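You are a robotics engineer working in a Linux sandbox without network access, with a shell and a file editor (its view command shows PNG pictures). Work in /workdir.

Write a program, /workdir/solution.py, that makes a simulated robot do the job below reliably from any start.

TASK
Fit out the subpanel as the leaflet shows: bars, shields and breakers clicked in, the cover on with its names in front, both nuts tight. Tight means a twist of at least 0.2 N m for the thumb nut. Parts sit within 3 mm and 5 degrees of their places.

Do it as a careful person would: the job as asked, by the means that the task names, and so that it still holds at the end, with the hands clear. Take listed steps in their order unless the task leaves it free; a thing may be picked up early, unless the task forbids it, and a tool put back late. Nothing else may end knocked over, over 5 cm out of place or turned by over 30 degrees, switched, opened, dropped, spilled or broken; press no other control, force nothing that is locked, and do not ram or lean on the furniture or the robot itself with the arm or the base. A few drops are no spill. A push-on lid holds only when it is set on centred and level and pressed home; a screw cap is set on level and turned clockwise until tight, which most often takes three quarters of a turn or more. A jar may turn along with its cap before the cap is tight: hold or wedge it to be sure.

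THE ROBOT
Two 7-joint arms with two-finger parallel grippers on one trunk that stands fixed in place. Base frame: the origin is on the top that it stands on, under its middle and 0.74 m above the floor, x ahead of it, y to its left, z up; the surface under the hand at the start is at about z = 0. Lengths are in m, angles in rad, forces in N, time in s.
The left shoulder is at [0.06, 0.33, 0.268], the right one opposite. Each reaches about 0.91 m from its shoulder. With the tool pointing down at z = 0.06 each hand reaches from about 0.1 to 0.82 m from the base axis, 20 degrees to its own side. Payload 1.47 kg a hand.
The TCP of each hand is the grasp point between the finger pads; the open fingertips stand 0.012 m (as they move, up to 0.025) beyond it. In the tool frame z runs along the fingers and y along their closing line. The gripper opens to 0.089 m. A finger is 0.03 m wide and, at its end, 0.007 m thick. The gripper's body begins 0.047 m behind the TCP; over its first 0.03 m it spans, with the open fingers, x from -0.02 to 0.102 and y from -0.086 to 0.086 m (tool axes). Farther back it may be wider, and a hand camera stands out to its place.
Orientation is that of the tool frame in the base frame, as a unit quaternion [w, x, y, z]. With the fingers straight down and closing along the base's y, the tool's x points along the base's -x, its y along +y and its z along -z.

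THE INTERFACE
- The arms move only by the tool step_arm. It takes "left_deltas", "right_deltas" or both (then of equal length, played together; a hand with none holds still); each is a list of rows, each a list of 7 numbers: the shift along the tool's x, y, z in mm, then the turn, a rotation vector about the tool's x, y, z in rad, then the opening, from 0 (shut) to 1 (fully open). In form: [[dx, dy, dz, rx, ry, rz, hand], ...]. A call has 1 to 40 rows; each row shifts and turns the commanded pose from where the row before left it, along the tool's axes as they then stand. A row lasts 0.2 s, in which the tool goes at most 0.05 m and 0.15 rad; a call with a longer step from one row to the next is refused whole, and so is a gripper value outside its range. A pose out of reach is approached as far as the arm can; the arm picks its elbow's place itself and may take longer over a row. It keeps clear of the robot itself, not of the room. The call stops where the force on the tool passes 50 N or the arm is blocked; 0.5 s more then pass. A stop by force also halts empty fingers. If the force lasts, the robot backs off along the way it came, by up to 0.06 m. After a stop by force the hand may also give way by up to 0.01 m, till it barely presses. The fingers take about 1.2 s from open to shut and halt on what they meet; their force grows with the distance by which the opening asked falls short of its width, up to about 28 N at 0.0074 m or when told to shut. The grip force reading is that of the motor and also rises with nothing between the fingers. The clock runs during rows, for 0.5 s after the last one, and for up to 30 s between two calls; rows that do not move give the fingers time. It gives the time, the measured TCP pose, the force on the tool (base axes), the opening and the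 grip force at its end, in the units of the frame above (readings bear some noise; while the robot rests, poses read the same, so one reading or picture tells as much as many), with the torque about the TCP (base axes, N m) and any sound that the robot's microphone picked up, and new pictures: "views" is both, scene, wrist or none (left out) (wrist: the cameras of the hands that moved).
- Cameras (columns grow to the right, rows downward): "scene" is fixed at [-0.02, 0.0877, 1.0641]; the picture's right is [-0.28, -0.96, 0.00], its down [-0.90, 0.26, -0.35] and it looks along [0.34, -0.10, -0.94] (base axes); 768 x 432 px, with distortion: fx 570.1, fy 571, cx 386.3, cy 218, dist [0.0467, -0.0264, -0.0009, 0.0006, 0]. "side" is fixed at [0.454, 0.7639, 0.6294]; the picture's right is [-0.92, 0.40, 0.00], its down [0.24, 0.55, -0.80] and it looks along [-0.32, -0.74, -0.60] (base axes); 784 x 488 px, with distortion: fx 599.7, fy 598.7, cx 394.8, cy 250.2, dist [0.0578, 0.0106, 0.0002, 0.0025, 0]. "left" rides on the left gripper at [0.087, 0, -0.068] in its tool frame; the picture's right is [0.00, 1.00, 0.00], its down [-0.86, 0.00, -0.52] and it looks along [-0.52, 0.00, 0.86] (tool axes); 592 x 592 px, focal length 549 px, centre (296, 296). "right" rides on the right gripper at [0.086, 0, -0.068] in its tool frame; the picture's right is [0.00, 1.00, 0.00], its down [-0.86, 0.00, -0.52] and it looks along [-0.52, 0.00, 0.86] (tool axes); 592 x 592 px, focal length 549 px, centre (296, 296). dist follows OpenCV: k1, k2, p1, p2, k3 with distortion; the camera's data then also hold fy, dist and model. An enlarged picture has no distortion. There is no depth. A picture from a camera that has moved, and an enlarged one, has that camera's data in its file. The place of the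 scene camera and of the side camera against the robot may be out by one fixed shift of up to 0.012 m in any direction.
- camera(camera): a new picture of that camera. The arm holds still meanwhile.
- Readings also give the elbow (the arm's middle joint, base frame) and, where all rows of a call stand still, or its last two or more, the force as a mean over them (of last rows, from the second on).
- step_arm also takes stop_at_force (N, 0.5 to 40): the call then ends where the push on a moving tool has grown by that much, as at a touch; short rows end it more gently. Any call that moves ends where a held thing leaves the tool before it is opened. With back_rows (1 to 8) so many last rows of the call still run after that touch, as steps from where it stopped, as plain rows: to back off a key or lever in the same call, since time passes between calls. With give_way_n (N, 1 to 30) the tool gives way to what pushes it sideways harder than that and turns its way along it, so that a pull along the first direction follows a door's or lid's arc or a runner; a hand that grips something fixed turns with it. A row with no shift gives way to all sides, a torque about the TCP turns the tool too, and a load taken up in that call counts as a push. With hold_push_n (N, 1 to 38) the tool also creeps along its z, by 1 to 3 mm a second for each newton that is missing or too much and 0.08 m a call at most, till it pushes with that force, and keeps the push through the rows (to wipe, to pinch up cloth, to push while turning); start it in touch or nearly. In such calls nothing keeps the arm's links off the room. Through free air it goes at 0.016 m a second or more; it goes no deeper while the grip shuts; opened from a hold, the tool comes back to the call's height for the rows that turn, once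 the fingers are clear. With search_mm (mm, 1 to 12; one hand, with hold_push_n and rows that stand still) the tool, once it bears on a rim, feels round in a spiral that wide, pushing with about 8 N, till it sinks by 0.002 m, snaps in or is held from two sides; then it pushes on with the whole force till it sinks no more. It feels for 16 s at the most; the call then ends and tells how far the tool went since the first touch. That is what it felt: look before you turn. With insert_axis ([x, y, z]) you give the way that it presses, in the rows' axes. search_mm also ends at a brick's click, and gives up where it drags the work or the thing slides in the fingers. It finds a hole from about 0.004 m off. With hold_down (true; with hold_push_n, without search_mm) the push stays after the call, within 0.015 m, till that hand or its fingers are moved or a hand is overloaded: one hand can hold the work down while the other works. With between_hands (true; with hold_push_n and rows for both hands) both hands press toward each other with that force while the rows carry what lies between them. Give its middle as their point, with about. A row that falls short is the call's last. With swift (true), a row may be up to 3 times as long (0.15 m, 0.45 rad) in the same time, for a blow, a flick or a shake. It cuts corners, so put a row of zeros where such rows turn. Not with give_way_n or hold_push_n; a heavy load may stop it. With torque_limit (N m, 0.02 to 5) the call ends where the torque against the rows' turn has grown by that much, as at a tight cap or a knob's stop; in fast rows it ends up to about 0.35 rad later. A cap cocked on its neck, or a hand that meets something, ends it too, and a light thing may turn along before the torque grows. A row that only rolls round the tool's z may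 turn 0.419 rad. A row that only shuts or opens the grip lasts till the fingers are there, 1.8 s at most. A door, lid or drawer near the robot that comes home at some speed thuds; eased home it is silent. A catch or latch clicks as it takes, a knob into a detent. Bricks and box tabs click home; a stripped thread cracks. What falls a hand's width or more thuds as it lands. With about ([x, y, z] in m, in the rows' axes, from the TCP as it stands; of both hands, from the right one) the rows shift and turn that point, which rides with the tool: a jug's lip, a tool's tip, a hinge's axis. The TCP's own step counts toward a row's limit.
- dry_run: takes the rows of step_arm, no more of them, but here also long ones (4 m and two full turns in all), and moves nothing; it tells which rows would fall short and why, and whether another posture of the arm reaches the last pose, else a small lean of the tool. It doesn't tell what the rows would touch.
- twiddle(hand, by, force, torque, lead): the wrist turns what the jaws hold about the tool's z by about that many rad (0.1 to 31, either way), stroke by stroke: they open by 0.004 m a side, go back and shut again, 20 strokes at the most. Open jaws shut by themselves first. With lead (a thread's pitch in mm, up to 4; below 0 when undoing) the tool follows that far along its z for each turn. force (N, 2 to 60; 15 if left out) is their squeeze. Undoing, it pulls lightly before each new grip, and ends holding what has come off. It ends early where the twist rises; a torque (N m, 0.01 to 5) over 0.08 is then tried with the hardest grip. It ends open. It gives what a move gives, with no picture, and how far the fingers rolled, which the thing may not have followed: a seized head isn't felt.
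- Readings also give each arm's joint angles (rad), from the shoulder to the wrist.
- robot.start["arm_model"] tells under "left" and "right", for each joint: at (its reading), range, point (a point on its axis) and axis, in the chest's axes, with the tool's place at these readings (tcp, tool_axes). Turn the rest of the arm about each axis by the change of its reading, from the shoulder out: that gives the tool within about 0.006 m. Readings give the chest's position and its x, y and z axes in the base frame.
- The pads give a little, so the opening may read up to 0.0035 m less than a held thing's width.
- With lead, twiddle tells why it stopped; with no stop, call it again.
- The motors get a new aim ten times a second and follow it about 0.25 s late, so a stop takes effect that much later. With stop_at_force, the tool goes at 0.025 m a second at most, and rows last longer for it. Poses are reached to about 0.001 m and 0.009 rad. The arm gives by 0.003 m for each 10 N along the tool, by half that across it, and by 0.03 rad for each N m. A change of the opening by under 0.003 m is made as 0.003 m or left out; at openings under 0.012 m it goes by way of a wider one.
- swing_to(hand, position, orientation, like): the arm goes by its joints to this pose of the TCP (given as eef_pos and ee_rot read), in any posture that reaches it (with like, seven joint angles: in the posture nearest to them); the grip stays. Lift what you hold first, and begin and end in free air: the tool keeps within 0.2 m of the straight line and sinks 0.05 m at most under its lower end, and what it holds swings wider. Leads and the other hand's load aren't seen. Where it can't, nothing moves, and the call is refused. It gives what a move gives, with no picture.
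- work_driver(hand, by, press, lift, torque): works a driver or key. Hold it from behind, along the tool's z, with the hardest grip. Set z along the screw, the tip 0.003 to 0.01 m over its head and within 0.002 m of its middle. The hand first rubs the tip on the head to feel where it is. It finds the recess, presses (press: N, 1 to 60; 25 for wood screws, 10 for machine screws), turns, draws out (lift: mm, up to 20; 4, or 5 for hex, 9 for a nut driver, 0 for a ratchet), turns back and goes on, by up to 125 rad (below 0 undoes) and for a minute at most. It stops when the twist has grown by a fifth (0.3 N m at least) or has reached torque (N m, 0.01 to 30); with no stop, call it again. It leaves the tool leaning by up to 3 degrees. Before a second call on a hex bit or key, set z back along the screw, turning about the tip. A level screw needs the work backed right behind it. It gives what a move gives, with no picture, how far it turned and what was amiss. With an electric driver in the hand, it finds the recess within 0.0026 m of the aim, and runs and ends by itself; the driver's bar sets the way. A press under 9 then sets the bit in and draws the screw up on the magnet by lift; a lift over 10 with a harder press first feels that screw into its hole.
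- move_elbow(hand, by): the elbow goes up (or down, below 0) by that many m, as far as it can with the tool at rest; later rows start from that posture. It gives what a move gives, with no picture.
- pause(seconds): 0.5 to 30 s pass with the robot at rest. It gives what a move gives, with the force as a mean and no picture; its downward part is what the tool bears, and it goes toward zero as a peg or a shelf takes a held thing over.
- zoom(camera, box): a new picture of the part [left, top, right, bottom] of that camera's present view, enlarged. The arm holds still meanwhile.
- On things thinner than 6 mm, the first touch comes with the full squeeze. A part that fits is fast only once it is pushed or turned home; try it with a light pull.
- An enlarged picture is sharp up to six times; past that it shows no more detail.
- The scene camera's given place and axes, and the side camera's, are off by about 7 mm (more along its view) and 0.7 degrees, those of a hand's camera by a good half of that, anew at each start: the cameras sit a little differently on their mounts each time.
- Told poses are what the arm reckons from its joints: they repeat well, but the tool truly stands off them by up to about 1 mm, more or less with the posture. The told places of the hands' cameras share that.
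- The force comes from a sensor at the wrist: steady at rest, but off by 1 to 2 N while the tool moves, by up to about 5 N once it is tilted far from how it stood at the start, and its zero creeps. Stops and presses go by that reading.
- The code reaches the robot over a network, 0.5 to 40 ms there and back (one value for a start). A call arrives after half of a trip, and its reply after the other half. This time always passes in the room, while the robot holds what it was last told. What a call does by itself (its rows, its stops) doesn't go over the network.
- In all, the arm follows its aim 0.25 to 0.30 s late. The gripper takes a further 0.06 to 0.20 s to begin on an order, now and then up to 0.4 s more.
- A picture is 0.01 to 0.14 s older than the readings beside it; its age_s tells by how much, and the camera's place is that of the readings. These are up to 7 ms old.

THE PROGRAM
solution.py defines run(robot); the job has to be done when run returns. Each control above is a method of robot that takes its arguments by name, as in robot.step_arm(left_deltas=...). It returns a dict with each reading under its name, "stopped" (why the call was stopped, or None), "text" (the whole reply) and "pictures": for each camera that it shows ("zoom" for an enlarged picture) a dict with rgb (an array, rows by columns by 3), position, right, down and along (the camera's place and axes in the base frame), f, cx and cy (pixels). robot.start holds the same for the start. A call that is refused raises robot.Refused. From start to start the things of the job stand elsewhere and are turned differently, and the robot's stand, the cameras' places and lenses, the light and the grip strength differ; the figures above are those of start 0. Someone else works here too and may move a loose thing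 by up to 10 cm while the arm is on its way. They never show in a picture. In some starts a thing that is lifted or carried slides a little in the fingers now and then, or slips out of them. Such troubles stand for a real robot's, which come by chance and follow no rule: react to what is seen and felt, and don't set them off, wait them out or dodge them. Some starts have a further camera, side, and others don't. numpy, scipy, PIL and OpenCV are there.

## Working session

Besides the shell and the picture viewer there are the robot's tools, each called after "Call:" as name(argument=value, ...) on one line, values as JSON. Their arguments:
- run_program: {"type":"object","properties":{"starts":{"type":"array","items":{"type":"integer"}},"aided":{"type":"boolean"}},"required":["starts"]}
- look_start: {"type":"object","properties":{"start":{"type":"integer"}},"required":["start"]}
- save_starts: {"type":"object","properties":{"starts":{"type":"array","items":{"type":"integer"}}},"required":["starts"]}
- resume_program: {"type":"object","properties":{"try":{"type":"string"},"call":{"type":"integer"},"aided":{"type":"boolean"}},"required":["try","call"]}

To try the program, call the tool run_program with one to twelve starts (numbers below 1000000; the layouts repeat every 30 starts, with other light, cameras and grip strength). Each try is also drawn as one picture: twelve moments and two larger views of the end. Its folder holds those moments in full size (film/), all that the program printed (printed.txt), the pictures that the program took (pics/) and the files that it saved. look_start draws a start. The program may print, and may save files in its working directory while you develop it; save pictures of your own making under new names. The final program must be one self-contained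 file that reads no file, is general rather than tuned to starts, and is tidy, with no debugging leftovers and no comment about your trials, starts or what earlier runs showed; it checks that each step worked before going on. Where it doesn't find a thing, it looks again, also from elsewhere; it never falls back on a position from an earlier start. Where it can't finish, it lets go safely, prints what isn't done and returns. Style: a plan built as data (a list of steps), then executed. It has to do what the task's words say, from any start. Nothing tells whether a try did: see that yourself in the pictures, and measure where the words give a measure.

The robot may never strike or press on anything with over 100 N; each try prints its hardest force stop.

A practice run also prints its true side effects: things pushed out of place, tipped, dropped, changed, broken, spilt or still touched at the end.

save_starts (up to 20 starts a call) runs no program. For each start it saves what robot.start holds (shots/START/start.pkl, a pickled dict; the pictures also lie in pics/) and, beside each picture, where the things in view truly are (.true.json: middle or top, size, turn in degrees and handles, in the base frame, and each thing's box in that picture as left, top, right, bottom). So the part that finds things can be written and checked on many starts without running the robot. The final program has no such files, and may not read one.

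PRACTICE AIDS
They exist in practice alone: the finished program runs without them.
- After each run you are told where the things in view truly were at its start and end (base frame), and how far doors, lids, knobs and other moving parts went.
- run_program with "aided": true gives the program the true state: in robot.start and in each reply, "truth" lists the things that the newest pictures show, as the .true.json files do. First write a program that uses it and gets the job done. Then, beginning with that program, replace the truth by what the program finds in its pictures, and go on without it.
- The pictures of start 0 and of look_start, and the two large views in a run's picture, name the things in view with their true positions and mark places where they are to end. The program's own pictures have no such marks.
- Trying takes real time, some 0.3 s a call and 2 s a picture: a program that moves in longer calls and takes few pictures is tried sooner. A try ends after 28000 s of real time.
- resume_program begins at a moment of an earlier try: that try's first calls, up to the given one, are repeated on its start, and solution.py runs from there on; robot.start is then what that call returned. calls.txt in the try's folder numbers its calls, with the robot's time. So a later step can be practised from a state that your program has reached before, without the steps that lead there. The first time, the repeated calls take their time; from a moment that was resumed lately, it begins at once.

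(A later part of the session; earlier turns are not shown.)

```bash
cd /workdir && cat src/c_vision2.py; cat dev/ob.py
```

```text
# ---------------------------------------------------------------- the kinds of things

Grip = namedtuple("Grip", "tool width penalty firm")
Kind = namedtuple("Kind", "name shape cues stances twins lookalikes grips pokes pinches",
                  defaults=([np.eye(4)], [], [], [], []))
LEANS = (0, 15, -15, 30, -30, 45, -45)
ABOUT_FACE, UPSIDE_DOWN = turn(Z * np.pi), turn(X * np.pi)


def grips(closing, width, approach, tips, leans=(0,), firm=False):
    """Tool poses in a thing's frame, such that the fingers end level with one of the tips.

    In a firm grip the fingertips stand on a shoulder of the thing, so they can press it home.
    """
    found = []
    for (rank, tip), lean, sign in itertools.product(enumerate(tips), leans, (1, -1)):
        tool, angle = shift(*tip), sign * lean * DEG
        tool[:3, :3] = np.stack([sign * np.cross(closing, approach), sign * closing, approach], 1)
        corner = -np.sign(angle) * 15
        tool = (tool @ shift(corner * np.cos(2 * angle)) @ turn(Y * angle)
                @ shift(-corner, 0, -tip_reach(width)))
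        found.append(Grip(tool, width, 0.1 * rank + abs(angle) + 1.5 * (not firm), firm))
    return found


def spare_grips(kind):
    """Grips from all sides and with the pads' corners, for a thing that lies in a tight spot."""
    for (closing, width, centre), angle in itertools.product(kind.pinches, range(0, 360, 15)):
        approach = turn(closing * angle * DEG)[:3, :3] @ np.roll(closing, 1)
        for aside, bite in itertools.product((0, -11, 11), (8, 3)):
            tip = centre + bite * approach + aside * np.cross(closing, approach)
            for grip in grips(closing, width, approach, [tip]):
                yield grip._replace(penalty=3 + (abs(aside) - bite) / 20)


def uprightness(kind, grip):
    """How upright, from -1 to 1, a thing can be put down with hand and camera off the table."""
    tools = np.array(kind.stances)[:, None] @ kind.twins @ grip.tool
    possible = ((tools[..., 2, 2] < -0.45) & (tools[..., 2, 0] > -0.6)).any(1)
    return np.array(kind.stances)[possible, 2, 2].max(initial=-1)


def twins(count):
    """The turns about its z that leave a thing as it was."""
    return [turn(Z * 2 * np.pi * i / count) for i in range(count)]


def stances(*tilts):
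    """The ways in which a thing comes to rest, from their turns in degrees."""
    return [turn(tilt * DEG) for tilt in tilts]


def bar_kind(name, colour, cues):
    shape = bar_shape(colour)
    holds = (grips(Y, 8, -Z, [(0, 0, 13.2)], (0, 10, -10, 20, -20), firm=True)
             + grips(X, 70, -Z, [(0, 0, 2.5)], LEANS))
    for sign in (1, -1):
        holds += grips(X, 70, sign * Y, [(0, sign * 3, 6)], LEANS)
        holds += grips(Z, 21, sign * Y, [(x, sign * 3, 10.5) for x in (0, 18, -18)], LEANS)
    pinches = [(X, 70, (0, 0, 6))] + [(closing, width, (x, 0, z)) for x in (0, -27, 27)
                                      for closing, width, z in ((Y, 11, 8), (Z, 21, 10.5))]
    return Kind(name, shape, cues, stances(0 * X, 90 * X), twins(2), [], holds,
                grips(Y, 0, -Z, [(0, 0, 21)]), pinches)


def breaker_kind(name, colour):
    shape = breaker_shape(colour)
    holds = (grips(X, 46, -Z, [(0, -7.5, 42), (0, 7.5, 42)], firm=True)
             + grips(Y, 25, -Z, [(0, 0, 26)], LEANS))
    for sign in (1, -1):
        holds += grips(X, 76, sign * Y, [(0, sign * 7, z) for z in (20, 8, 36)], LEANS)
        holds += grips(Z, 52, sign * Y, [(-15, sign * 7, 26)], LEANS[:3])
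        holds += grips(Y, 25, sign * X, [(-sign * 14, 0, 21)], LEANS[:3])
    pinches = [(X, 76, (0, 0, 14)), (X, 76, (0, 0, 32)), (Z, 52, (-15, 0, 26))]
    pinches += [(Y, 25, at) for at in ((0, 0, 14), (0, 0, 40), (-26, 0, 24), (26, 0, 24))]
    return Kind(name, shape, [Cue(colour, [colour], 0.7), Cue("dark", ["black"], 0.3)],
                stances(0 * X, 90 * X, -90 * X, 90 * Y, -90 * Y), twins(1), [ABOUT_FACE], holds,
                grips(X, 0, -Z, [(-7, -6, 52), (-7, 6, 52)]), pinches)


def round_kind(name, shape, cues):
    width, height = 2 * shape.prisms[0].offsets[0], max(prism.high for prism in shape.prisms)
    holds = (grips(Y, width, -Z, [(0, 0, 4)], (0, 12, -12, 24, -24, 36, -36))[::2]
             + grips(Y, width, Z, [(3, 0, shape.high[2] - 3)], LEANS[:5])[::2]
             + grips(Y, width, X, [(width / 2 - 3, 0, 16)], (*LEANS[:5], 60, -60)))
    return Kind(name, shape, cues, stances(0 * X, 90 * X, 180 * X), twins(24),
                [shift(z=height) @ UPSIDE_DOWN], holds, grips(Y, 0, -Z, [(0, 0, height)])[:1],
                [(Y, width, (0, 0, 10)), (Z, height, (0, 0, height / 2))])


LEAFLET = Kind("leaflet", LEAFLET_SHAPE, [Cue("paper", ["paper"], 1.0)], stances(59.3 * X))
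BOX = Kind("box", BOX_SHAPE,
           [Cue("foreign", ["grey", "black", "green", "red", "blue", "metal"], 0.4),
            Cue("green", ["green"], 0.3), Cue("bright", ["copper", "white"], 0.3)], stances(0 * X))
COVER = Kind("cover", COVER_SHAPE,
             [Cue("grey", ["grey", "black", "white"], 0.5), Cue("brass", ["yellow"], 0.3),
              Cue("white", ["white"], 0.2)], stances(0 * X),
             grips=grips(Y, 8, -Z, [(0, 60, 5.5), (0, -60, 5.5)], firm=True))
SHIELD = round_kind("lug shield", SHIELD_SHAPE, [Cue("yellow", ["yellow", "bore"], 1.0)])
NUT = round_kind("thumb nut", NUT_SHAPE,
                 [Cue("dark", ["black"], 0.35), Cue("black", ["black"], 0.45),
                  Cue("brass", ["brass"], 0.3)])
NEUTRAL_BAR = bar_kind("neutral bar", "white",
                       [Cue("white", PALE, 0.5), Cue("grey", PALE, 0.5), Cue("green", PALE, -1.0)])
GROUND_BAR = bar_kind("ground bar", "green",
                      [Cue("green", ["green"], 0.75), Cue("grey", ["metal"], 0.25)])
BREAKERS = {colour: breaker_kind(f"{amps} A breaker", colour)
            for amps, colour in ((15, "blue"), (20, "red"), (30, "green"))}


# ---------------------------------------------------------------- finding things

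Match = namedtuple("Match", "pose colour support")
Sighting = namedtuple("Sighting", "certainty pose")
FAR = 2000.0
SOURCES = {"red": ["red", "copper"], "green": ["green"], "blue": ["blue"], "white": PALE,
           "yellow": ["yellow", "bore"], "brass": ["brass", "yellow", "copper"], "black": ["black"]}


def merit(match):
    return match.colour + match.support


def present(match):
    return match.support + 0.4 * match.colour > 0.6


def examine(views, kind, pose, doubt, screens):
    """Fits a thing's pose to some views and rates the match."""
    found = fit(views, kind.shape, pose, doubt, screens)
    colours = [colour_score(view, kind.shape, found.pose, kind.cues, screens) for view in views]
    shares = [view.shows(kind.shape, found.pose, screens) + 1e-3 for view in views]
    return Match(found.pose, float(np.average(colours, weights=shares)), found.support)


class Clues:
    """What a view tells of where a kind of thing lies, leaving out what known solids explain."""

    def __init__(self, view, kind, solids):
        self.view, self.shape = view, kind.shape
        columns, rows = (np.arange(2, length, 4) for length in view.size)
        reach, colours = view.cast(view.rays(lattice(columns, rows)), solids, 0.0)

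        def picture(cells):
            return cv2.resize(cv2.dilate(np.float32(cells).reshape(len(rows), -1), None),
                              view.size.tolist(), interpolation=cv2.INTER_NEAREST)

        self.depth = picture(np.minimum(reach, FAR))
        self.gains = []
        for cue in kind.cues:
            known = np.isin(colours, [*SOURCES.get(cue.look, set(colours) - {""}), "paper", "ink"])
            gain = np.float32(view.likeness[cue.look]) / 255 - 0.4 * (cue.weight > 0)
            self.gains.append(cue.weight * np.minimum(gain, 1 - picture(known)))
        self.bearers = [np.isin(kind.shape.patches[2], cue.colours) for cue in kind.cues]
        self.pale = np.isin(kind.shape.patches[2], PALE)
        self.size = kind.shape.radius * view.scale(view.at_height(view.size / 2, 30)[0])
        self.ridges, self.lines = view.ridges(solids), None

    def place(self, poses, points):
        """For each pose and point: the number of its pixel, whether it is in sight, and where."""
        local = (np.float32(inverse(self.view.pose) @ poses)[:, :3]
                 @ np.float32(np.c_[points, np.ones(len(points))].T))
        depth, (width, height) = np.maximum(local[:, 2], 1), self.view.size.tolist()
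        u, v = (local[:, i] / depth * float(self.view.focal[i]) + float(self.view.centre[i] + 0.5)
                for i in (0, 1))
        framed = (u > 1) & (u < width - 1) & (v > 1) & (v < height - 1)
        number = (v.astype(np.int32) * width + u.astype(np.int32)) * framed
        return number, framed & (depth < self.depth.ravel()[number] + 4), np.array([u, v])

    def votes(self, points):
        """How much each point looks like the thing's middle, and whether it is in sight."""
        look = sum(gain.clip(0) for gain in self.gains) * np.where(self.depth < FAR, 0.5, 1)
        look = cv2.resize(look, None, fx=0.25, fy=0.25, interpolation=cv2.INTER_AREA)
        blobs = cv2.GaussianBlur(look, (0, 0), self.size / 12, borderType=cv2.BORDER_CONSTANT)
        blobs -= 0.7 * cv2.GaussianBlur(blobs, (0, 0), self.size / 4)
        (number,), (seen,), _ = self.place(np.eye(4)[None], points)
        return cv2.resize(blobs.clip(0) ** 0.5, self.view.size.tolist()).ravel()[number] * seen, seen

    def focus(self, share):
        """Blurs the edges to suit poses that are off by this share of the thing's size."""
        blur = float(np.clip(0.4 * share * self.size, 1.2, 6))
        self.lines = np.array([cv2.GaussianBlur(ridge, (0, 0), blur).ravel() * 2.5 * blur
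                               for ridge in self.ridges]).clip(0, 0.8) - 0.2

    def rate(self, poses):
        """How well the colours and the edges agree with each of many poses."""
        eyes = np.float32((inverse(poses) @ self.view.pose)[:, :3, 3])

        def facing(points, normals):
            return eyes @ np.float32(normals.T) - np.float32((points * normals).sum(1))

        points, normals, _ = self.shape.patches
        number, seen, _ = self.place(poses, points)
        areas = facing(points, normals).clip(0) * seen
        areas[:, self.pale] *= np.maximum(poses[:, 2, :3] @ normals[self.pale].T, 0.1)
        colour = sum((gain.ravel()[number[:, on]] * areas[:, on]).sum(1)
                     for gain, on in zip(self.gains, self.bearers))
        edges = self.shape.edges[::len(self.shape.edges) // 200 + 1]
        number, seen, pixels = self.place(poses, edges[:, :3])
        du, dv = self.place(poses, edges[:, :3] + edges[:, 3:6])[2] - pixels
        way = np.rint(np.arctan2(dv, du) * (8 / np.pi)).astype(np.int32) % 8
        one, other = (facing(edges[:, :3], edges[:, i:i + 3]) > 0 for i in (6, 9))
        seen &= np.where(edges[:, 12] > 0, one ^ other, one | other)
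        return (12 * colour / norm(eyes - self.shape.middle, axis=1) / len(points),
                (self.lines[way, number] * seen).sum(1) / (0.6 * (edges[:, 12] == 0).sum()))


def leads(clues, kind):
    """The places where the views agree on the most of a thing's looks, the best first."""
    height = np.ptp(apply(kind.stances[0], kind.shape.skin)[:, 2]) / 2
    points = lattice(range(-40, 640, 8), range(-760, 760, 8), height + np.arange(-4, 80, 8))
    votes, voters = np.sum([clue.votes(points) for clue in clues], axis=0)
    votes /= voters + 0.5
    while votes.max() > 0.04:
        best = points[votes.argmax()]
        yield best
        votes[norm((points - best) * (1, 1, 0.3), axis=1) < kind.shape.radius] = 0


def scatter(shape, poses, shifts, turns, level):
    """The poses shifted, and turned about the shape's own axes or, if level, about the vertical."""
    if level:
        turns = poses[:, 2, :3] * (poses[:, 2, :3] * turns).sum(1, keepdims=True)
    moved = poses.copy()
    moved[:, :3, :3] = poses[:, :3, :3] @ Rotation.from_rotvec(turns).as_matrix()
    moved[:, :3, 3] += (poses - moved)[:, :3, :3] @ shape.middle + shifts
    return moved


def fittest(kind, poses, scores, count):
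    """The best poses that differ from one another."""
    corners = lattice(*zip(kind.shape.low, kind.shape.high))
    marks = np.array([apply(twin, corners) for twin in kind.twins])
    places = (poses[:, None, :3, 3] + corners @ poses[:, :3, :3].transpose(0, 2, 1)).reshape(-1, 24)
    chosen = []
    for _ in range(count):
        chosen.append(poses[scores.argmax()])
        apart = cdist(places, apply(chosen[-1], marks).reshape(-1, 24)).min(1)
        scores = scores - 10 * (apart < 0.55 * kind.shape.radius)
    return np.array(chosen)


def evolve(clues, kind, spot, level, draw):
    """Breeds poses of a thing near a spot, with ever smaller changes, to match the clues."""
    shape, count = kind.shape, 4000
    poses = np.array([turn(Z * heading) @ stance @ shift(*-shape.middle) for heading, stance
                      in zip(draw.uniform(-np.pi, np.pi, count), itertools.cycle(kind.stances))])
    poses = scatter(shape, shift(*spot) @ poses,
                    draw.normal(size=(count, 3)) * (shape.radius / 4, shape.radius / 4, 10),
                    draw.normal(size=(count, 3)) * draw.choice([0.2, 0.6], (count, 1)), level)
    slender = shape.radius / norm((shape.high - shape.middle) * (1 - np.eye(3)), axis=1)
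    for share, keep in ((0.14, 40), (0.1, 30), (0.07, 24), (0.05, 16), (0.035, 10), (0.02, 4)):
        for clue in clues:
            clue.focus(share)
        for _ in range(2):
            lowest = (poses[:, 2, :3] @ shape.skin[::5].T).min(1) + poses[:, 2, 3]
            scores = np.mean([sum(clue.rate(poses)) for clue in clues], axis=0) - ramp(lowest, -4, -40)
            parents = fittest(kind, poses, scores, keep)
            shifts, turns = draw.normal(size=(2, 720, 3)) * draw.uniform(0.3, 1.3, (720, 1)) * share
            poses = np.vstack([parents, scatter(shape, parents.repeat(720 // keep, 0),
                                                shifts * shape.radius * (0.5, 0.5, 1),
                                                turns * slender, level)])
    return parents


def plausibility(points, solids):
    """1 for a thing that rests on something; less for one that floats or is sunk in a solid."""
    gaps = np.concatenate([points[:, 2].clip(BOARD) - BOARD]
                          + [shape.near(pose, points, 30)[1] for shape, pose in solids])
    return ramp((gaps < -2).sum() / len(points), 0.4, 0.03) * (1 - 0.2 * ramp(gaps.min(), 10, 25))


def sightings(views, kind, solids, spot=None):
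    """The best match for a kind of thing at a spot, or at each of the most likely ones."""
    clues, draw = [Clues(view, kind, solids) for view in views], np.random.default_rng(0)
    for lead in itertools.islice(leads(clues, kind), 5) if spot is None else [spot]:
        level, tilted = (
            max((examine(views, kind, pose, slack(1.5, 2, tilt, 60 / kind.shape.radius), solids)
                 for pose in evolve(clues, kind, lead, tilt < 0.3, draw)), key=merit)
            for tilt in (0.2, 0.3 + 70 / kind.shape.radius))
        pose, colour, support = tilted if merit(tilted) > merit(level) + 0.12 else level
        unexplained = np.mean([np.dot((1.4, 2.8), clue.rate(pose[None])) for clue in clues])
        yield Sighting(np.cbrt(np.clip([colour, support, unexplained], 0, 1).prod())
                       * plausibility(apply(pose, kind.shape.skin), solids), pose)


def read_order(view, leaflet):
    """The breakers in the leaflet's picture from above, left to right; None if unclear."""
    patches = (lattice(TOP_VIEW[0] + TOP_VIEW_SCALE * np.array(SLOTS), TOP_VIEW[1] - 5, 0)[:, None]
               + lattice((-3, 0, 3), (-2, 0, 2), 0))
    readings = [np.array([view.sample(colour, view.project(apply(leaflet, patches + off))).mean(1)
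                          for colour in BREAKERS])
                for off in lattice(range(-10, 9), range(-9, 10, 3), 0)]
    best = max(readings, key=lambda reading: reading.max(0).sum())
    second, first = np.sort(best, axis=0)[1:]
    if (first - second).min() < 0.3:
        return None
    return [list(BREAKERS.values())[i] for i in best.argmax(0)]


def find_cloth(views, solids):
    """Points that look like the wiping cloth in every view that shows them."""
    points = lattice(range(100, 700, 10), range(-700, 700, 10), range(10, 130, 10))
    votes = np.zeros(len(points))
    for view in views:
        pixels = view.project(points)
        orange = view.frames(pixels) & (view.sample("orange", pixels) > 0.4)
        votes[orange] += np.isinf(view.cast(points[orange] - view.eye, solids, 5.0)[0])
    points = points[votes >= 2]
    for view in views:
        orange = np.max([view.sample("orange", view.project(points) + off)
                         for off in lattice((-2, 2), (-2, 2))], axis=0) > 0.2
        points = points[orange | ~view.sees(points, solids)]
    return points


from vt import *
import re
KINDS={k.name:k for k in (LEAFLET,BOX,COVER,SHIELD,NUT,NEUTRAL_BAR,GROUND_BAR,*BREAKERS.values())}
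def files(run):
    d=glob.glob(f'/workdir/runs/{run}*')[0]
    calls=[int(m) for m in re.findall(r'#(\d+) (?:camera|zoom)',open(d+'/log.txt').read())]
    return d,dict(zip(calls,[f for f in sorted(glob.glob(d+'/pics/*.png'),key=lambda f:int(f.split('/')[-1].split('_')[0])) if '/000_' not in f]))
def load(run,calls=None):
    d,F=files(run); out={}
    for o in pickle.load(open(d+'/obs.pkl','rb')):
        if (calls and o['call'] not in calls) or o['call'] not in F: continue
        op,p=o['hand'][o['side']=='right']
        v=View(dict(geo.pic(F[o['call']]),position=(p@LENS)[:3,3]/1000),o['mount'],[(hand_shape(round(op)),p)],o.get('balance',1.0)); v.call=o['call']; v.o=o; v.tool=p
        v.things=[]
        for n,pose,lost in o['things']:
            t=Thing(KINDS[n],pose); t.lost=lost; v.things.append(t)
        for n,seat in o['done']: v.things[0].attach(Thing(KINDS[n],seat),seat)
        out[v.call]=v
    return out
def show(run,calls,out='/tmp/m.png',cols=3,size=None):
    d,F=files(run); ims=[cv2.imread(F[c]) for c in calls]
    if size: ims=[cv2.resize(i,(size,size),interpolation=cv2.INTER_AREA) for i in ims]
    for im,c in zip(ims,calls): cv2.putText(im,str(c),(5,20),0,0.7,(0,0,255),2)
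    while len(ims)%cols: ims.append(0*ims[0])
    cv2.imwrite(out,np.vstack([np.hstack(ims[i:i+cols]) for i in range(0,len(ims),cols)]))
if __name__=='__main__':
    c=[int(a) for a in sys.argv[2:]]; show(sys.argv[1],c,cols=min(3,len(c)))
```

```bash
cd /workdir && for d in runs/02[389]* runs/03[12]*; do echo -n "$(basename $d): "; sed -n '/== cover on/,/== nut 1/p' $d/log.txt | grep -E "fit cover|fit box|search_mm|!!" | sed 's/  */ /g' | awk '/fit cover/{n++; if(n>=4&&n<=6) printf "%s | ", substr($0,12,90)} /search_mm/{printf " SEARCH"} /!!/{printf " !!"}' | sed 's/tilt [0-9/]*//g'; echo; done | cut -c1-300
```

```text
023_start39: [-0.06 0.08 -0.69] [0.18 0.06 0.05] 0.83/0.92 ERR [ 0.3 -0.4 -0.7]  | 
023_start4: [1.77 0.15 0.69] [-0.04 -0.15 -0.04] 0.75/0.88 ERR [ 0.1 -0.7 0.4]  | 
023_start6: [ 0.2 -0.54 -0.33] [-0.11 0.06 0.15] 0.57/0.87 ERR [ 0.3 0.5 -0.1]  | 
023_start7: [-0.77 -0.29 0.23] [-0.04 -0.16 -0.16] 0.74/0.89 ERR [ 1. -0.8 0.1]  | 
028_start11: [ 0.31 -0.46 -3.27] [-0.09 -0.33 -0.02] 0.93/0.90 ERR [0.6 0.1 0.5]  | [ 0.16 -0.56 -3.72] [ 0.05 -1.03 0.08] 0.94/0.91 ERR [0.3 0. 0.1]  | [ 1.14 3.68 -3.67] [ 0.06 -0.96 0.07] 0.68/0.88 ERR [1.3 4.3 0.1]  | 
028_start13: 
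028_start14: [-0.57 -1.72 -1.77] [2.27 0.37 0.73] 0.52/0.64 ERR [-0.7 -1.5 5.6]  | [ 0.19 -0.58 -6.96] [ 0.03 -1.39 0.14] 0.58/0.89 ERR [-0.2 0.1 0.4]  | [ 0.22 0.57 -6.85] [-0.05 -1.25 0.12] 0.57/0.89 ERR [-0.2 1.2 0.5]  | 
028_start8: [ 1.35 0.22 -1.28] [-0.18 -1.22 -0.09] 0.44/0.93 ERR [-0.4 0.1 -0.3]  | [ 1.35 0.24 -1.35] [-0.22 -1.24 -0.09] 0.44/0.92 ERR [-0.4 0.1 -0.3]  | [ 1.73 1.53 -1.02] [-0.21 -0.85 -0.15] 0.43/0.86 ERR [ 0.1 1.4 -0. ]  | 
029_start13: [-0.78 0.23 0.32] [-0.07 -0.12 -0.05] 0.69/0.90 ERR [-1.7 0.5 0.1]  | [-0.83 0.23 0.32] [-0.06 -0.12 -0.05] 0.68/0.90 ERR [-1.7 0.5 0.1]  | [ 1.87 -0.07 0.24] [-0.16 -0.08 -0.06] 0.43/0.84 ERR [1. 0.2 0. ]  |  SEARCH
029_start17: [-0.16 0.03 0.12] [0.55 0.46 0.05] 0.46/0.90 ERR [0.1 0.6 0.2]  | [-1.47 0.17 0.54] [-0.15 0.18 0.02] 0.44/0.93 ERR [-1.3 0.8 0.7]  | [-0.36 0.1 0.53] [-0.17 0.15 0.04] 0.45/0.90 ERR [-0.1 0.8 0.7]  | 
029_start18: [-1.65 0.58 -0.1 ] [ 0.52 -0.06 -0.21] 0.50/0.92 ERR [-2. 0.5 0.2]  | [-1.84 0.67 0.3 ] [-0.1 -0.22 -0.23] 0.49/0.95 ERR [-2.2 0.7 0.6]  | [-3.95 0.75 -0.04] [ 0.46 -0.05 -0.22] 0.52/0.92 ERR [-4.3 0.7 0.3]  | 
029_start19: [-0.39 0.89 -0.32] [0.74 0.06 0.05] 0.63/0.90 ERR [-0.3 0.3 0.5]  | [-0.39 0.89 -0.33] [0.74 0.06 0.05] 0.63/0.90 ERR [-0.3 0.3 0.5]  | [-0.4 0.89 -0.32] [0.73 0.06 0.04] 0.63/0.90 ERR [-0.4 0.3 0.5]  | 
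029_start20: [-0.74 0.33 -1.01] [-0.18 1.19 -0.15] 0.26/0.87 ERR [-0.3 0.9 -0.1]  | [-0.74 0.36 -1.04] [-0.18 1.21 -0.15] 0.28/0.88 ERR [-0.3 0.9 -0.1]  | [-0.74 0.36 -1.04] [-0.17 1.21 -0.15] 0.28/0.89 ERR [-0.3 0.9 -0.1]  | 
029_start21: [-1.36 0.33 -0.28] [-0.04 -0.2 0.15] 0.86/0.85 ERR [-0.7 -0.9 0.2]  | [ 0.73 0.4 -0.32] [-0.05 -0.19 0.16] 0.81/0.81 ERR [ 1.4 -0.8 0.2]  | [-1.39 0.46 -0.68] [-0.77 0.15 0.13] 0.70/0.89 ERR [-0.6 -0.6 -0.2]  |  SEARCH
031_start23:  !![ 0.4 0.51 -0.23] [-0.02 -0.11 -0.02] 0.74/0.89 ERR [ 0.5 -0.3 -0.3]  | [ 0.39 0.53 -0.25] [-0.03 -0.11 -0.01] 0.74/0.89 ERR [ 0.5 -0.3 -0.4]  | [ 0.4 0.58 -0.22] [-0.03 -0.13 -0.01] 0.75/0.89 ERR [ 0.5 -0.2 -0.3]  | 
031_start24: [-0.21 -0.55 -0.31] [ 0.17 0.59 -0.16] 0.36/0.91 ERR [ 1. -0.4 0.5]  | [-0.21 -0.59 -0.33] [ 0.16 0.6 -0.16] 0.36/0.91 ERR [ 1. -0.4 0.4]  | [-0.1 -1.96 -0.45] [ 0.11 0.74 -0.17] 0.40/0.93 ERR [ 1.1 -1.8 0.3]  | 
031_start25: [-0.8 0.01 -0.05] [ 0.8 0.32 -0.49] 0.64/0.86 ERR [ 0.2 0.5 -0.1]  | [-2.01 -0.39 -0.19] [ 0.97 0.38 -0.47] 0.63/0.85 ERR [-1. 0. -0.2]  | [-0.82 0. -0.05] [ 0.8 0.32 -0.49] 0.64/0.86 ERR [ 0.2 0.5 -0.1]  | 
031_start27: 
032_start23: [ 0.29 0.4 -0.69] [-0.02 -0.45 0.07] 0.58/0.90 ERR [ 0.1 -0.6 0.7]  | [ 0.23 0.33 -0.89] [ 0.17 -0.78 0.12] 0.58/0.87 ERR [-0. -0.7 0.5]  | [ 0.28 0.41 -0.72] [ 0. -0.48 0.08] 0.58/0.90 ERR [ 0.1 -0.6 0.6]  | 
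032_start24: [ 0.49 -0.74 -0.84] [0.08 0.78 0.03] 0.36/0.89 ERR [ 0.8 -0.2 1.1]  | [ 0.49 -0.81 -0.88] [0.08 0.81 0.03] 0.36/0.89 ERR [ 0.8 -0.3 1. ]  | [ 0.51 -2.28 -0.22] [0.15 0.04 0. ] 0.40/0.87 ERR [ 0.7 -1.8 1.7]  | 
032_start27: [-1.03 0.43 -4.13] [ 0.64 -0.04 0.02] 0.73/0.87 ERR [-0.4 0.1 0.4]  | [-2.23 -0.18 -4.23] [0.7 0.03 0.04] 0.66/0.89 ERR [-1.6 -0.5 0.3]  | [-0.9 0.34 -4.69] [1.19 0.63 0.13] 0.77/0.86 ERR [-0.1 -0.1 -0.2]  |  SEARCH !!
032_start29: [-0.99 0.22 0.24] [ 0.13 -0.13 -0.41] 0.67/0.92 ERR [-1.3 0.2 0.2]  | [-2.77 0.02 -0.08] [ 0.67 0.1 -0.34] 0.65/0.86 ERR [-3. -0.1 -0.1]  | [1.69 0.32 0.16] [ 0.26 -0.07 -0.4 ] 0.60/0.87 ERR [1.4 0.3 0.1]  |  SEARCH !! SEARCH !! !!
```

```bash
cd /workdir/dev && python3 ob.py 032_start29 461 469 491
```

```text
(no output)
```

View /tmp/m.png

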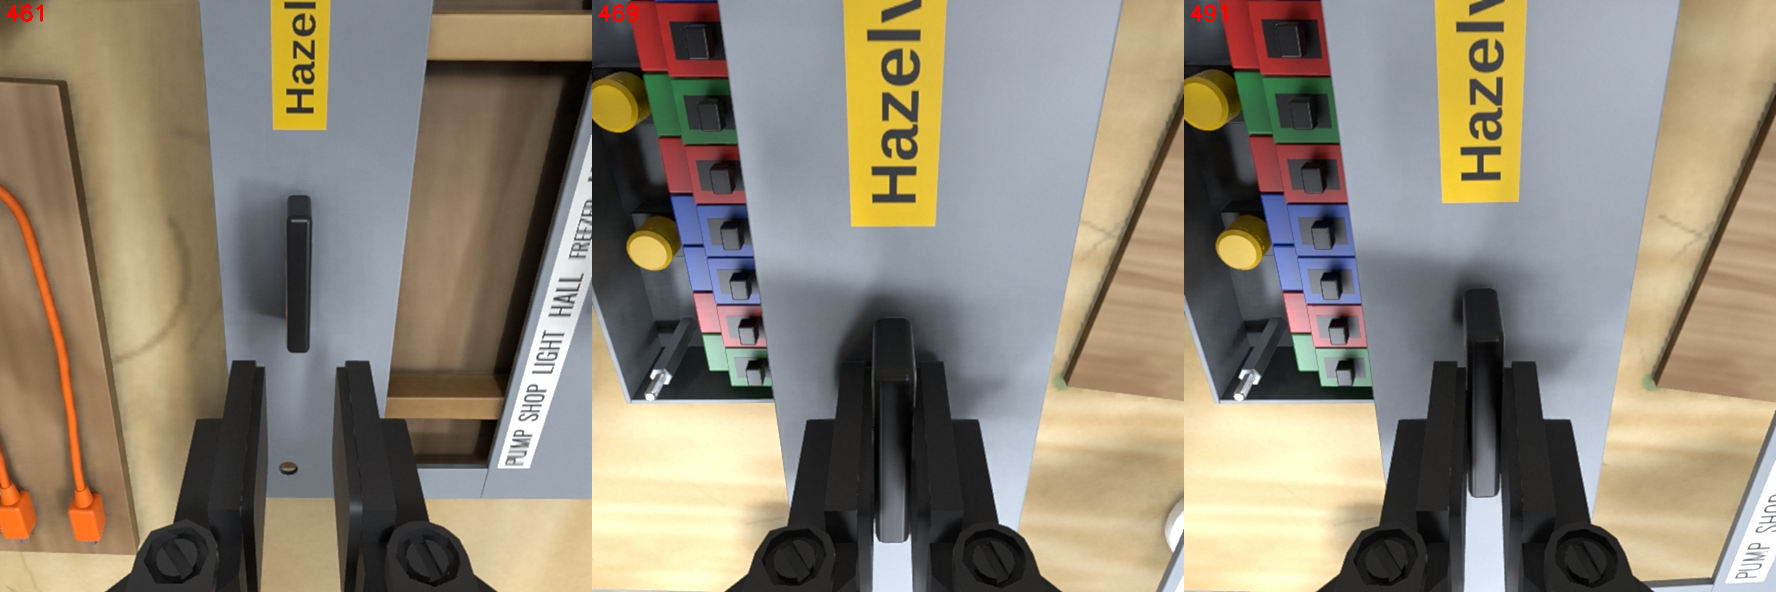

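```bash
cd /workdir && cat runs/02[2389]*/printed.txt runs/032*/printed.txt | sed 's/^[^:]*: //; s/[0-9]* A breaker/breaker/' | sort | uniq -c | sort -rn; echo; grep -c search_mm runs/02[2389]*/log.txt runs/032*/log.txt | sed 's/runs.//; s/.log.txt//' | tr '\n' ' '; echo; for d in runs/02[2389]* runs/032*; do awk -v d=$(basename $d) '/^==/{t=$0} /search_mm/{print d, t}' $d/log.txt; done
```

```text
     20 The subpanel is fitted out.
     12 the breaker is not in the fingers
      6 the thumb nut is not in the fingers
      5 not found: neutral bar
      4 the neutral bar is not where it was
      4 the lug shield does not go into its seat
      3 the cover does not go into its seat
      2 the right hand has no free way
      2 the ground bar is not in the fingers
      1 the neutral bar does not go into its seat
      1 the lug shield is not in the fingers
      1 the left hand fell short
      1 the ground bar is not where it was
      1 the cover is not in the fingers
      1 the breaker does not go into its seat
      1 neutral bar in the white socket; ground bar in the green socket; shield on lug 1; shield on lug 2; breaker in slot 1; 20 A breaker in slot 2; 15 A breaker in slot 3; 15 A breaker in slot 4; 20 A breaker in slot 5; 30 A breaker in slot 6; 20 A breaker in slot 7; 15 A breaker in slot 8; cover on; nut 1 tight; nut 2 tight
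      1 neutral bar in the white socket failed 8 times.

023_start39:1 023_start4:5 023_start6:2 023_start7:3 028_start11:2 028_start13:0 028_start14:4 028_start8:2 029_start13:4 029_start17:2 029_start18:3 029_start19:3 029_start20:3 029_start21:3 032_start23:1 032_start24:1 032_start27:4 032_start29:4 
023_start39 == shield on lug 1 cpu 60
023_start4 == shield on lug 1 cpu 86
023_start4 == shield on lug 1 cpu 86
023_start4 == shield on lug 2 cpu 97
023_start4 == 20 A breaker in slot 2 cpu 105
023_start4 == nut 1 tight cpu 149
023_start6 == shield on lug 1 cpu 101
023_start6 == shield on lug 2 cpu 107
023_start7 == neutral bar in the white socket cpu 55
023_start7 == shield on lug 1 cpu 98
023_start7 == shield on lug 2 cpu 103
028_start11 == shield on lug 2 cpu 119
028_start11 == nut 1 tight cpu 177
028_start14 == shield on lug 1 cpu 82
028_start14 == shield on lug 2 cpu 87
028_start14 == 20 A breaker in slot 5 cpu 137
028_start14 == nut 1 tight cpu 172
028_start8 == shield on lug 2 cpu 81
028_start8 == nut 1 tight cpu 127
029_start13 == shield on lug 2 cpu 68
029_start13 == shield on lug 2 cpu 68
029_start13 == shield on lug 2 cpu 68
029_start13 == cover on cpu 106
029_start17 == shield on lug 2 cpu 91
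029_start17 == 20 A breaker in slot 7 cpu 153
029_start18 == shield on lug 1 cpu 66
029_start18 == shield on lug 2 cpu 71
029_start18 == nut 2 tight cpu 122
029_start19 == shield on lug 1 cpu 67
029_start19 == 15 A breaker in slot 3 cpu 85
029_start19 == nut 2 tight cpu 120
029_start20 == ground bar in the green socket cpu 70
029_start20 == shield on lug 1 cpu 72
029_start20 == shield on lug 2 cpu 77
029_start21 == shield on lug 1 cpu 63
029_start21 == cover on cpu 114
029_start21 == nut 2 tight cpu 124
032_start23 == shield on lug 2 cpu 66
032_start24 == nut 1 tight cpu 162
032_start27 == shield on lug 1 cpu 67
032_start27 == shield on lug 2 cpu 72
032_start27 == cover on cpu 130
032_start27 == nut 1 tight cpu 136
032_start29 == shield on lug 1 cpu 73
032_start29 == shield on lug 2 cpu 86
032_start29 == cover on cpu 153
032_start29 == cover on cpu 153awk: fatal: cannot open file `runs/022_start31/log.txt' for reading: No such file or directory
awk: fatal: cannot open file `runs/022_start39/log.txt' for reading: No such file or directory
awk: fatal: cannot open file `runs/022_start45/log.txt' for reading: No such file or directory
```

```bash
cd /workdir && for d in runs/02[89]* runs/032*; do awk -v d=$(basename $d) '/^==/{t=$2$4$5} /fit lug shield/{f=$0} /fit box/{b=$0} /search_mm/{ if (t ~ /shield/) {print d, t; print "   ", f; print "   ", b; print "   ", p; print "   ", $0}} {p=$0}' $d/log.txt; done | sed 's/ q\[[^]]*\]//; s/  */ /g; s/{.stop_at.*//; s/{.hold_push.*hand): / /; s/ M\[[^]]*\]//' | cut -c1-170 | head -100
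```

```text
028_start11 shieldlug2
 fit lug shield [-0.58 -0.14 -1.27] [0.05 0.07 0.01] 0.56/0.73 ERR [-0.7 0.7 -1. ] tilt 0/180
 fit box [0.03 0.15 0.2 ] [-0.11 0.01 0.03] 0.75/0.76 ERR [-0.5 0.3 -0. ] tilt 0/0
 #173 step_ l t400.1 p[372.3 58.2 62. ] F[0.1, -0.9, 0.0] o21.6/28.0 
 #174 step_ l t408.9 p[371.4 57.4 51.1] F[0.1, 0.0, 0.5] o21.6/28.1  it sank and bears again, or is held from two sides', 'the left tool went since the first touch': '[-0
028_start14 shieldlug1
 fit lug shield [ 2.25 0.39 -0.65] [0.09 8.31 0.02] 0.88/0.60 ERR [ 0.2 -0.5 -0.8] tilt 0/172
 fit box [-0.39 -0.1 -0.22] [0.06 0. 0.07] 0.79/0.77 ERR [-0.2 -0.4 -0.4] tilt 0/0
 #164 step_ l t344.0 p[370.4 104. 61.6] F[-0.1, 0.3, 0.1] o21.6/28.5 
 #165 step_ l t347.1 p[369.7 104.2 50.8] F[-0.3, 0.2, 1.8] o21.6/28.1  it sank and bears again, or is held from two sides', 'the left tool went since the first touch': '[
028_start14 shieldlug2
 fit lug shield [ 3.08 -0.75 1.02] [-0.11 1.27 -0. ] 0.84/0.67 ERR [ 0.8 -0.2 0.9] tilt 0/179
 fit box [0.44 0.35 0.38] [-0.07 -0.08 -0.02] 0.45/0.79 ERR [0.2 0. 0. ] tilt 0/0
 #194 step_ r t399.5 p[374.2 34.5 64.4] F[0.0, -0.3, 0.7] o21.6/28.1 
 #195 step_ r t402.5 p[373.9 34.3 53.8] F[-0.2, -0.3, 1.3] o21.6/28.0  it sank and bears again, or is held from two sides', 'the right tool went since the first touch': '
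028_start8 shieldlug2
 fit lug shield [-3.05 0.65 0.19] [-0.41 -2.56 -0.01] 0.86/0.58 ERR [-2.4 1. 1.3] tilt 0/178
 fit box [0.05 0.14 0.62] [-0.04 0.13 -0.06] 0.56/0.75 ERR [-0.2 0.8 0.5] tilt 0/0
 #164 step_ r t341.2 p[329.4 -33.2 65.8] F[0.4, -0.2, 0.8] o21.6/28.2 
 #165 step_ r t349.4 p[330.9 -34.4 55.4] F[0.1, 0.3, 0.8] o21.6/28.1  it sank and bears again, or is held from two sides', 'the right tool went since the first touch': '[
029_start13 shieldlug2
 fit lug shield [1.28 6.79 3.69] [-5.53 0.61 0.04] 0.81/0.65 ERR [2.7 6.5 5.3] tilt 0/174
 fit box [0.17 0.32 0.21] [ 0.13 0.18 -0.14] 0.52/0.86 ERR [ 1.4 -0.3 0.7] tilt 0/0
 #154 step_ r t318.9 p[288. -10.6 66.6] F[-0.2, -0.2, -0.6] o22.1/27.6 
 #155 step_ r t321.7 p[287.9 -10.2 60.9] F[0.1, 0.5, 0.3] o22.1/28.0  it sank and bears again, or is held from two sides', 'the right tool went since the first touch': '[
029_start13 shieldlug2
 fit lug shield [ 0.89 0.91 -1.08] [-6.88 2.47 0.08] 0.88/0.69 ERR [ 1. -0.7 -0.3] tilt 7/173
 fit box [ 0.11 0.16 -0.13] [ 0.19 0. -0.06] 0.50/0.85 ERR [ 1.4 -0.2 0.5] tilt 0/0
 #172 step_ r t353.2 p[289.2 -12.3 68. ] F[-0.5, -0.1, -0.4] o21.6/27.8 
 #173 step_ r t356.0 p[289.1 -12.8 60.7] F[0.4, 0.8, -0.2] o21.6/28.2  it sank and bears again, or is held from two sides', 'the right tool went since the first touch': '
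029_start13 shieldlug2
 fit lug shield [ 0.37 0.26 -1.48] [-7.19 -1.3 0.08] 0.67/0.75 ERR [ 2. -1.2 -1.2] tilt 7/173
 fit box [ 0. -0.2 0.05] [-0.07 0.04 0.05] 0.55/0.82 ERR [ 1.4 -0.3 0.5] tilt 0/0
 #189 step_ r t386.7 p[287.4 -14.7 67.9] F[0.0, -0.1, -0.6] o21.6/27.8 
 #190 step_ r t389.0 p[287.9 -14.9 61.3] F[-0.2, -0.1, -0.2] o21.6/28.1  it sank and bears again, or is held from two sides', 'the right tool went since the first touch':
029_start17 shieldlug2
 fit lug shield [2.14 6.49 3.45] [-6.43 0.23 -0.01] 0.85/0.60 ERR [-0.4 5.9 3. ] tilt 0/174
 fit box [ 0.01 -0.08 0.4 ] [ 0.06 0.03 -0.05] 0.47/0.84 ERR [-0.2 0.5 0. ] tilt 0/0
 #167 step_ r t357.7 p[ 230.8 -114. 65.5] F[0.2, -0.3, 0.7] o21.7/27.5 
 #168 step_ r t365.5 p[ 231.5 -115. 54.8] F[-0.5, -0.3, 1.3] o21.7/28.4  it sank and bears again, or is held from two sides', 'the right tool went since the first touch':
029_start18 shieldlug1
 fit lug shield [-0.25 0.71 -0.47] [-1.05 0.39 -0. ] 0.82/0.66 ERR [-0.5 1. 0.5] tilt 0/179
 fit box [0.13 0.43 0.19] [0.04 0.1 0.13] 0.51/0.81 ERR [-0.8 0.2 0.2] tilt 0/0
 #143 step_ r t301.7 p[302.1 -79.9 65.2] F[0.7, -0.1, -0.2] o21.7/27.9 
 #144 step_ r t309.5 p[302.3 -80.8 54.5] F[0.4, -0.8, 1.0] o21.7/28.2  it sank and bears again, or is held from two sides', 'the right tool went since the first touch': '
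029_start18 shieldlug2
 fit lug shield [1.01 2.72 0.25] [-2.52 -0.02 0.01] 0.89/0.59 ERR [-0.4 2.3 1. ] tilt 0/177
 fit box [ 0.03 -0.13 -0.14] [ 0.16 0.16 -0.12] 0.49/0.84 ERR [-0.7 -0.1 0. ] tilt 0/0
 #173 step_ r t357.8 p[231. -73.7 65.2] F[0.8, -0.2, -0.4] o21.7/27.7 
 #174 step_ r t366.2 p[231.5 -74.1 54.8] F[0.1, -0.5, 1.8] o21.7/27.8  it sank and bears again, or is held from two sides', 'the right tool went since the first touch': '
029_start19 shieldlug1
 fit lug shield [ 0.94 -0.36 -2.06] [-0.07 0.13 0.03] 0.96/0.66 ERR [-0.1 0.8 -1.4] tilt 0/180
 fit box [ 0.31 0.4 -0.33] [0.29 0. 0.01] 0.58/0.86 ERR [-1.1 -0.3 -0.2] tilt 0/0
 #142 step_ l t294.4 p[298.6 41.7 61.8] F[0.2, -0.6, -0.1] o21.6/28.5 
 #143 step_ l t302.5 p[298.4 43.7 51.3] F[0.2, -0.3, 0.3] o21.6/27.6  it sank and bears again, or is held from two sides', 'the left tool went since the first touch': '[-
029_start20 shieldlug1
 fit lug shield [-0.31 -0.69 -1.54] [ 0.02 -0.24 0.01] 0.86/0.68 ERR [-0.5 0.2 -0.8] tilt 0/180
 fit box [ 0.3 -0.01 -0.07] [-0.06 0.34 -0. ] 0.61/0.74 ERR [-0.2 -1. 0.1] tilt 0/0
 #129 step_ l t277.8 p[290.2 3.8 63. ] F[-0.4, 0.3, 0.0] o21.6/27.8 
 #130 step_ l t280.7 p[289. 4.3 50.1] F[-0.3, -0.7, 0.7] o21.6/27.9  it sank and bears again, or is held from two sides', 'the left tool went since the first touch': '[-0
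029_start20 shieldlug2
 fit lug shield [ 3.11 -0.4 1.05] [-0.42 0.88 0. ] 0.66/0.62 ERR [1.2 0. 0.8] tilt 0/179
 fit box [ 0.06 0.17 -0.17] [-0.03 0.22 0.02] 0.59/0.87 ERR [-0.1 -0.8 0. ] tilt 0/0
 #150 step_ r t315.2 p[280.9 75. 63.7] F[-0.3, -0.4, 0.1] o21.6/27.9 
 #151 step_ r t318.1 p[280.5 74.7 51.7] F[-0.3, 0.3, 0.7] o21.6/28.0  it sank and bears again, or is held from two sides', 'the right tool went since the first touch': '[
029_start21 shieldlug1
 fit lug shield [ 0.01 1.29 -1.27] [-7.82 -0.5 0.04] 0.90/0.58 ERR [ 0.4 -0.1 -1.3] tilt 0/172
 fit box [ 0.04 0.16 -0.03] [-0.12 -0.15 0.09] 0.60/0.75 ERR [ 0. -0.4 -0.1] tilt 0/0
 #126 step_ r t264.8 p[367.4 81.2 62.4] F[0.0, -0.1, 0.1] o22.1/28.2 
 #127 step_ r t267.8 p[366.7 80.2 51. ] F[0.0, 0.1, 1.1] o22.1/28.5  it sank and bears again, or is held from two sides', 'the right tool went since the first touch': '[-
032_start23 shieldlug2
 fit lug shield [ 1.59 -0.69 -0.16] [-0.29 1.04 -0.01] 0.64/0.69 ERR [ 1.6 -0.1 0.2] tilt 0/179
 fit box [0.03 0.11 0.24] [-0.04 -0.07 0.05] 0.39/0.84 ERR [ 0.3 0.1 -0.5] tilt 0/0
 #182 step_ r t358.6 p[382.9 -7.4 64.4] F[-0.5, -0.9, 0.8] o21.5/28.1 
 #183 step_ r t361.0 p[382.6 -7.5 52.4] F[0.3, -0.9, 1.3] o21.5/28.6  it sank and bears again, or is held from two sides', 'the right tool went since the first touch': '[
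032_start27 shieldlug1
 fit lug shield [ 0.48 0.13 -1.18] [-0.09 -0.17 0.01] 0.95/0.67 ERR [ 0.3 0.2 -0.8] tilt 0/180
 fit box [-0.16 -0.6 0.13] [ 0.32 0.16 -0.09] 0.64/0.71 ERR [ 0.1 -1. -0.1] tilt 0/0
 #157 step_ l t320.9 p[256.7 148.3 61.4] F[-0.1, 0.9, 0.5] o21.6/28.3 
 #158 step_ l t324.2 p[256.5 148.8 49.3] F[-0.1, 0.3, 0.5] o21.6/27.7  it sank and bears again, or is held from two sides', 'the left tool went since the first touch': '[
032_start27 shieldlug2
 fit lug shield [ 1.71 -1.32 -1.27] [ 5.07 4.25 -0.05] 0.87/0.58 ERR [ 0.4 0.3 -0.7] tilt 0/173
 fit box [ 0.17 0.23 -0.19] [ 0.23 0.04 -0.02] 0.62/0.77 ERR [ 0.2 -0.8 -0.2] tilt 0/0
 #175 step_ l t351.9 p[320.6 178.4 61.4] F[-0.4, 0.6, 0.6] o21.6/27.6 
 #176 step_ l t355.0 p[319.5 179.4 50.3] F[0.4, 0.1, 1.3] o21.6/28.2  it sank and bears again, or is held from two sides', 'the left tool went since the first touch': '[-
032_start29 shieldlug1
 fit lug shield [-0.23 2.05 -0.46] [-1.2 0.18 0.01] 0.86/0.72 ERR [-0.1 1.6 0.9] tilt 1/179
 fit box [0.15 0.01 0.26] [0.12 0.18 0.15] 0.84/0.78 ERR [-0.1 0.1 0.6] tilt 0/0
 #189 step_ r t375.7 p[301.2 96.2 65.3] F[-0.4, -0.3, 0.1] o22.0/27.7 
 #190 step_ r t378.7 p[301.1 95.7 54.6] F[0.0, -0.3, 1.3] o22.0/28.3  it sank and bears again, or is held from two sides', 'the right tool went since the first touch': '[
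032_start29 shieldlug2
 fit lug shield [ 0.16 1.18 -0.68] [-0.72 -0.13 0.03] 0.81/0.60 ERR [-0.2 -0.9 -1. ] tilt 0/180
 fit box [-0.01 -0.14 -0.19] [ 0.06 -0.26 0.16] 0.68/0.78 ERR [-0.3 -0.1 0.4] tilt 0/0
 #252 step_ r t508.1 p[371.1 94.7 63.2] F[0.4, 0.2, 0.0] o21.6/27.8 
 #253 step_ r t511.7 p[371.4 94. 52. ] F[-0.3, -0.2, 1.9] o21.6/27.6  it sank and bears again, or is held from two sides', 'the right tool went since the first touch': '[
```

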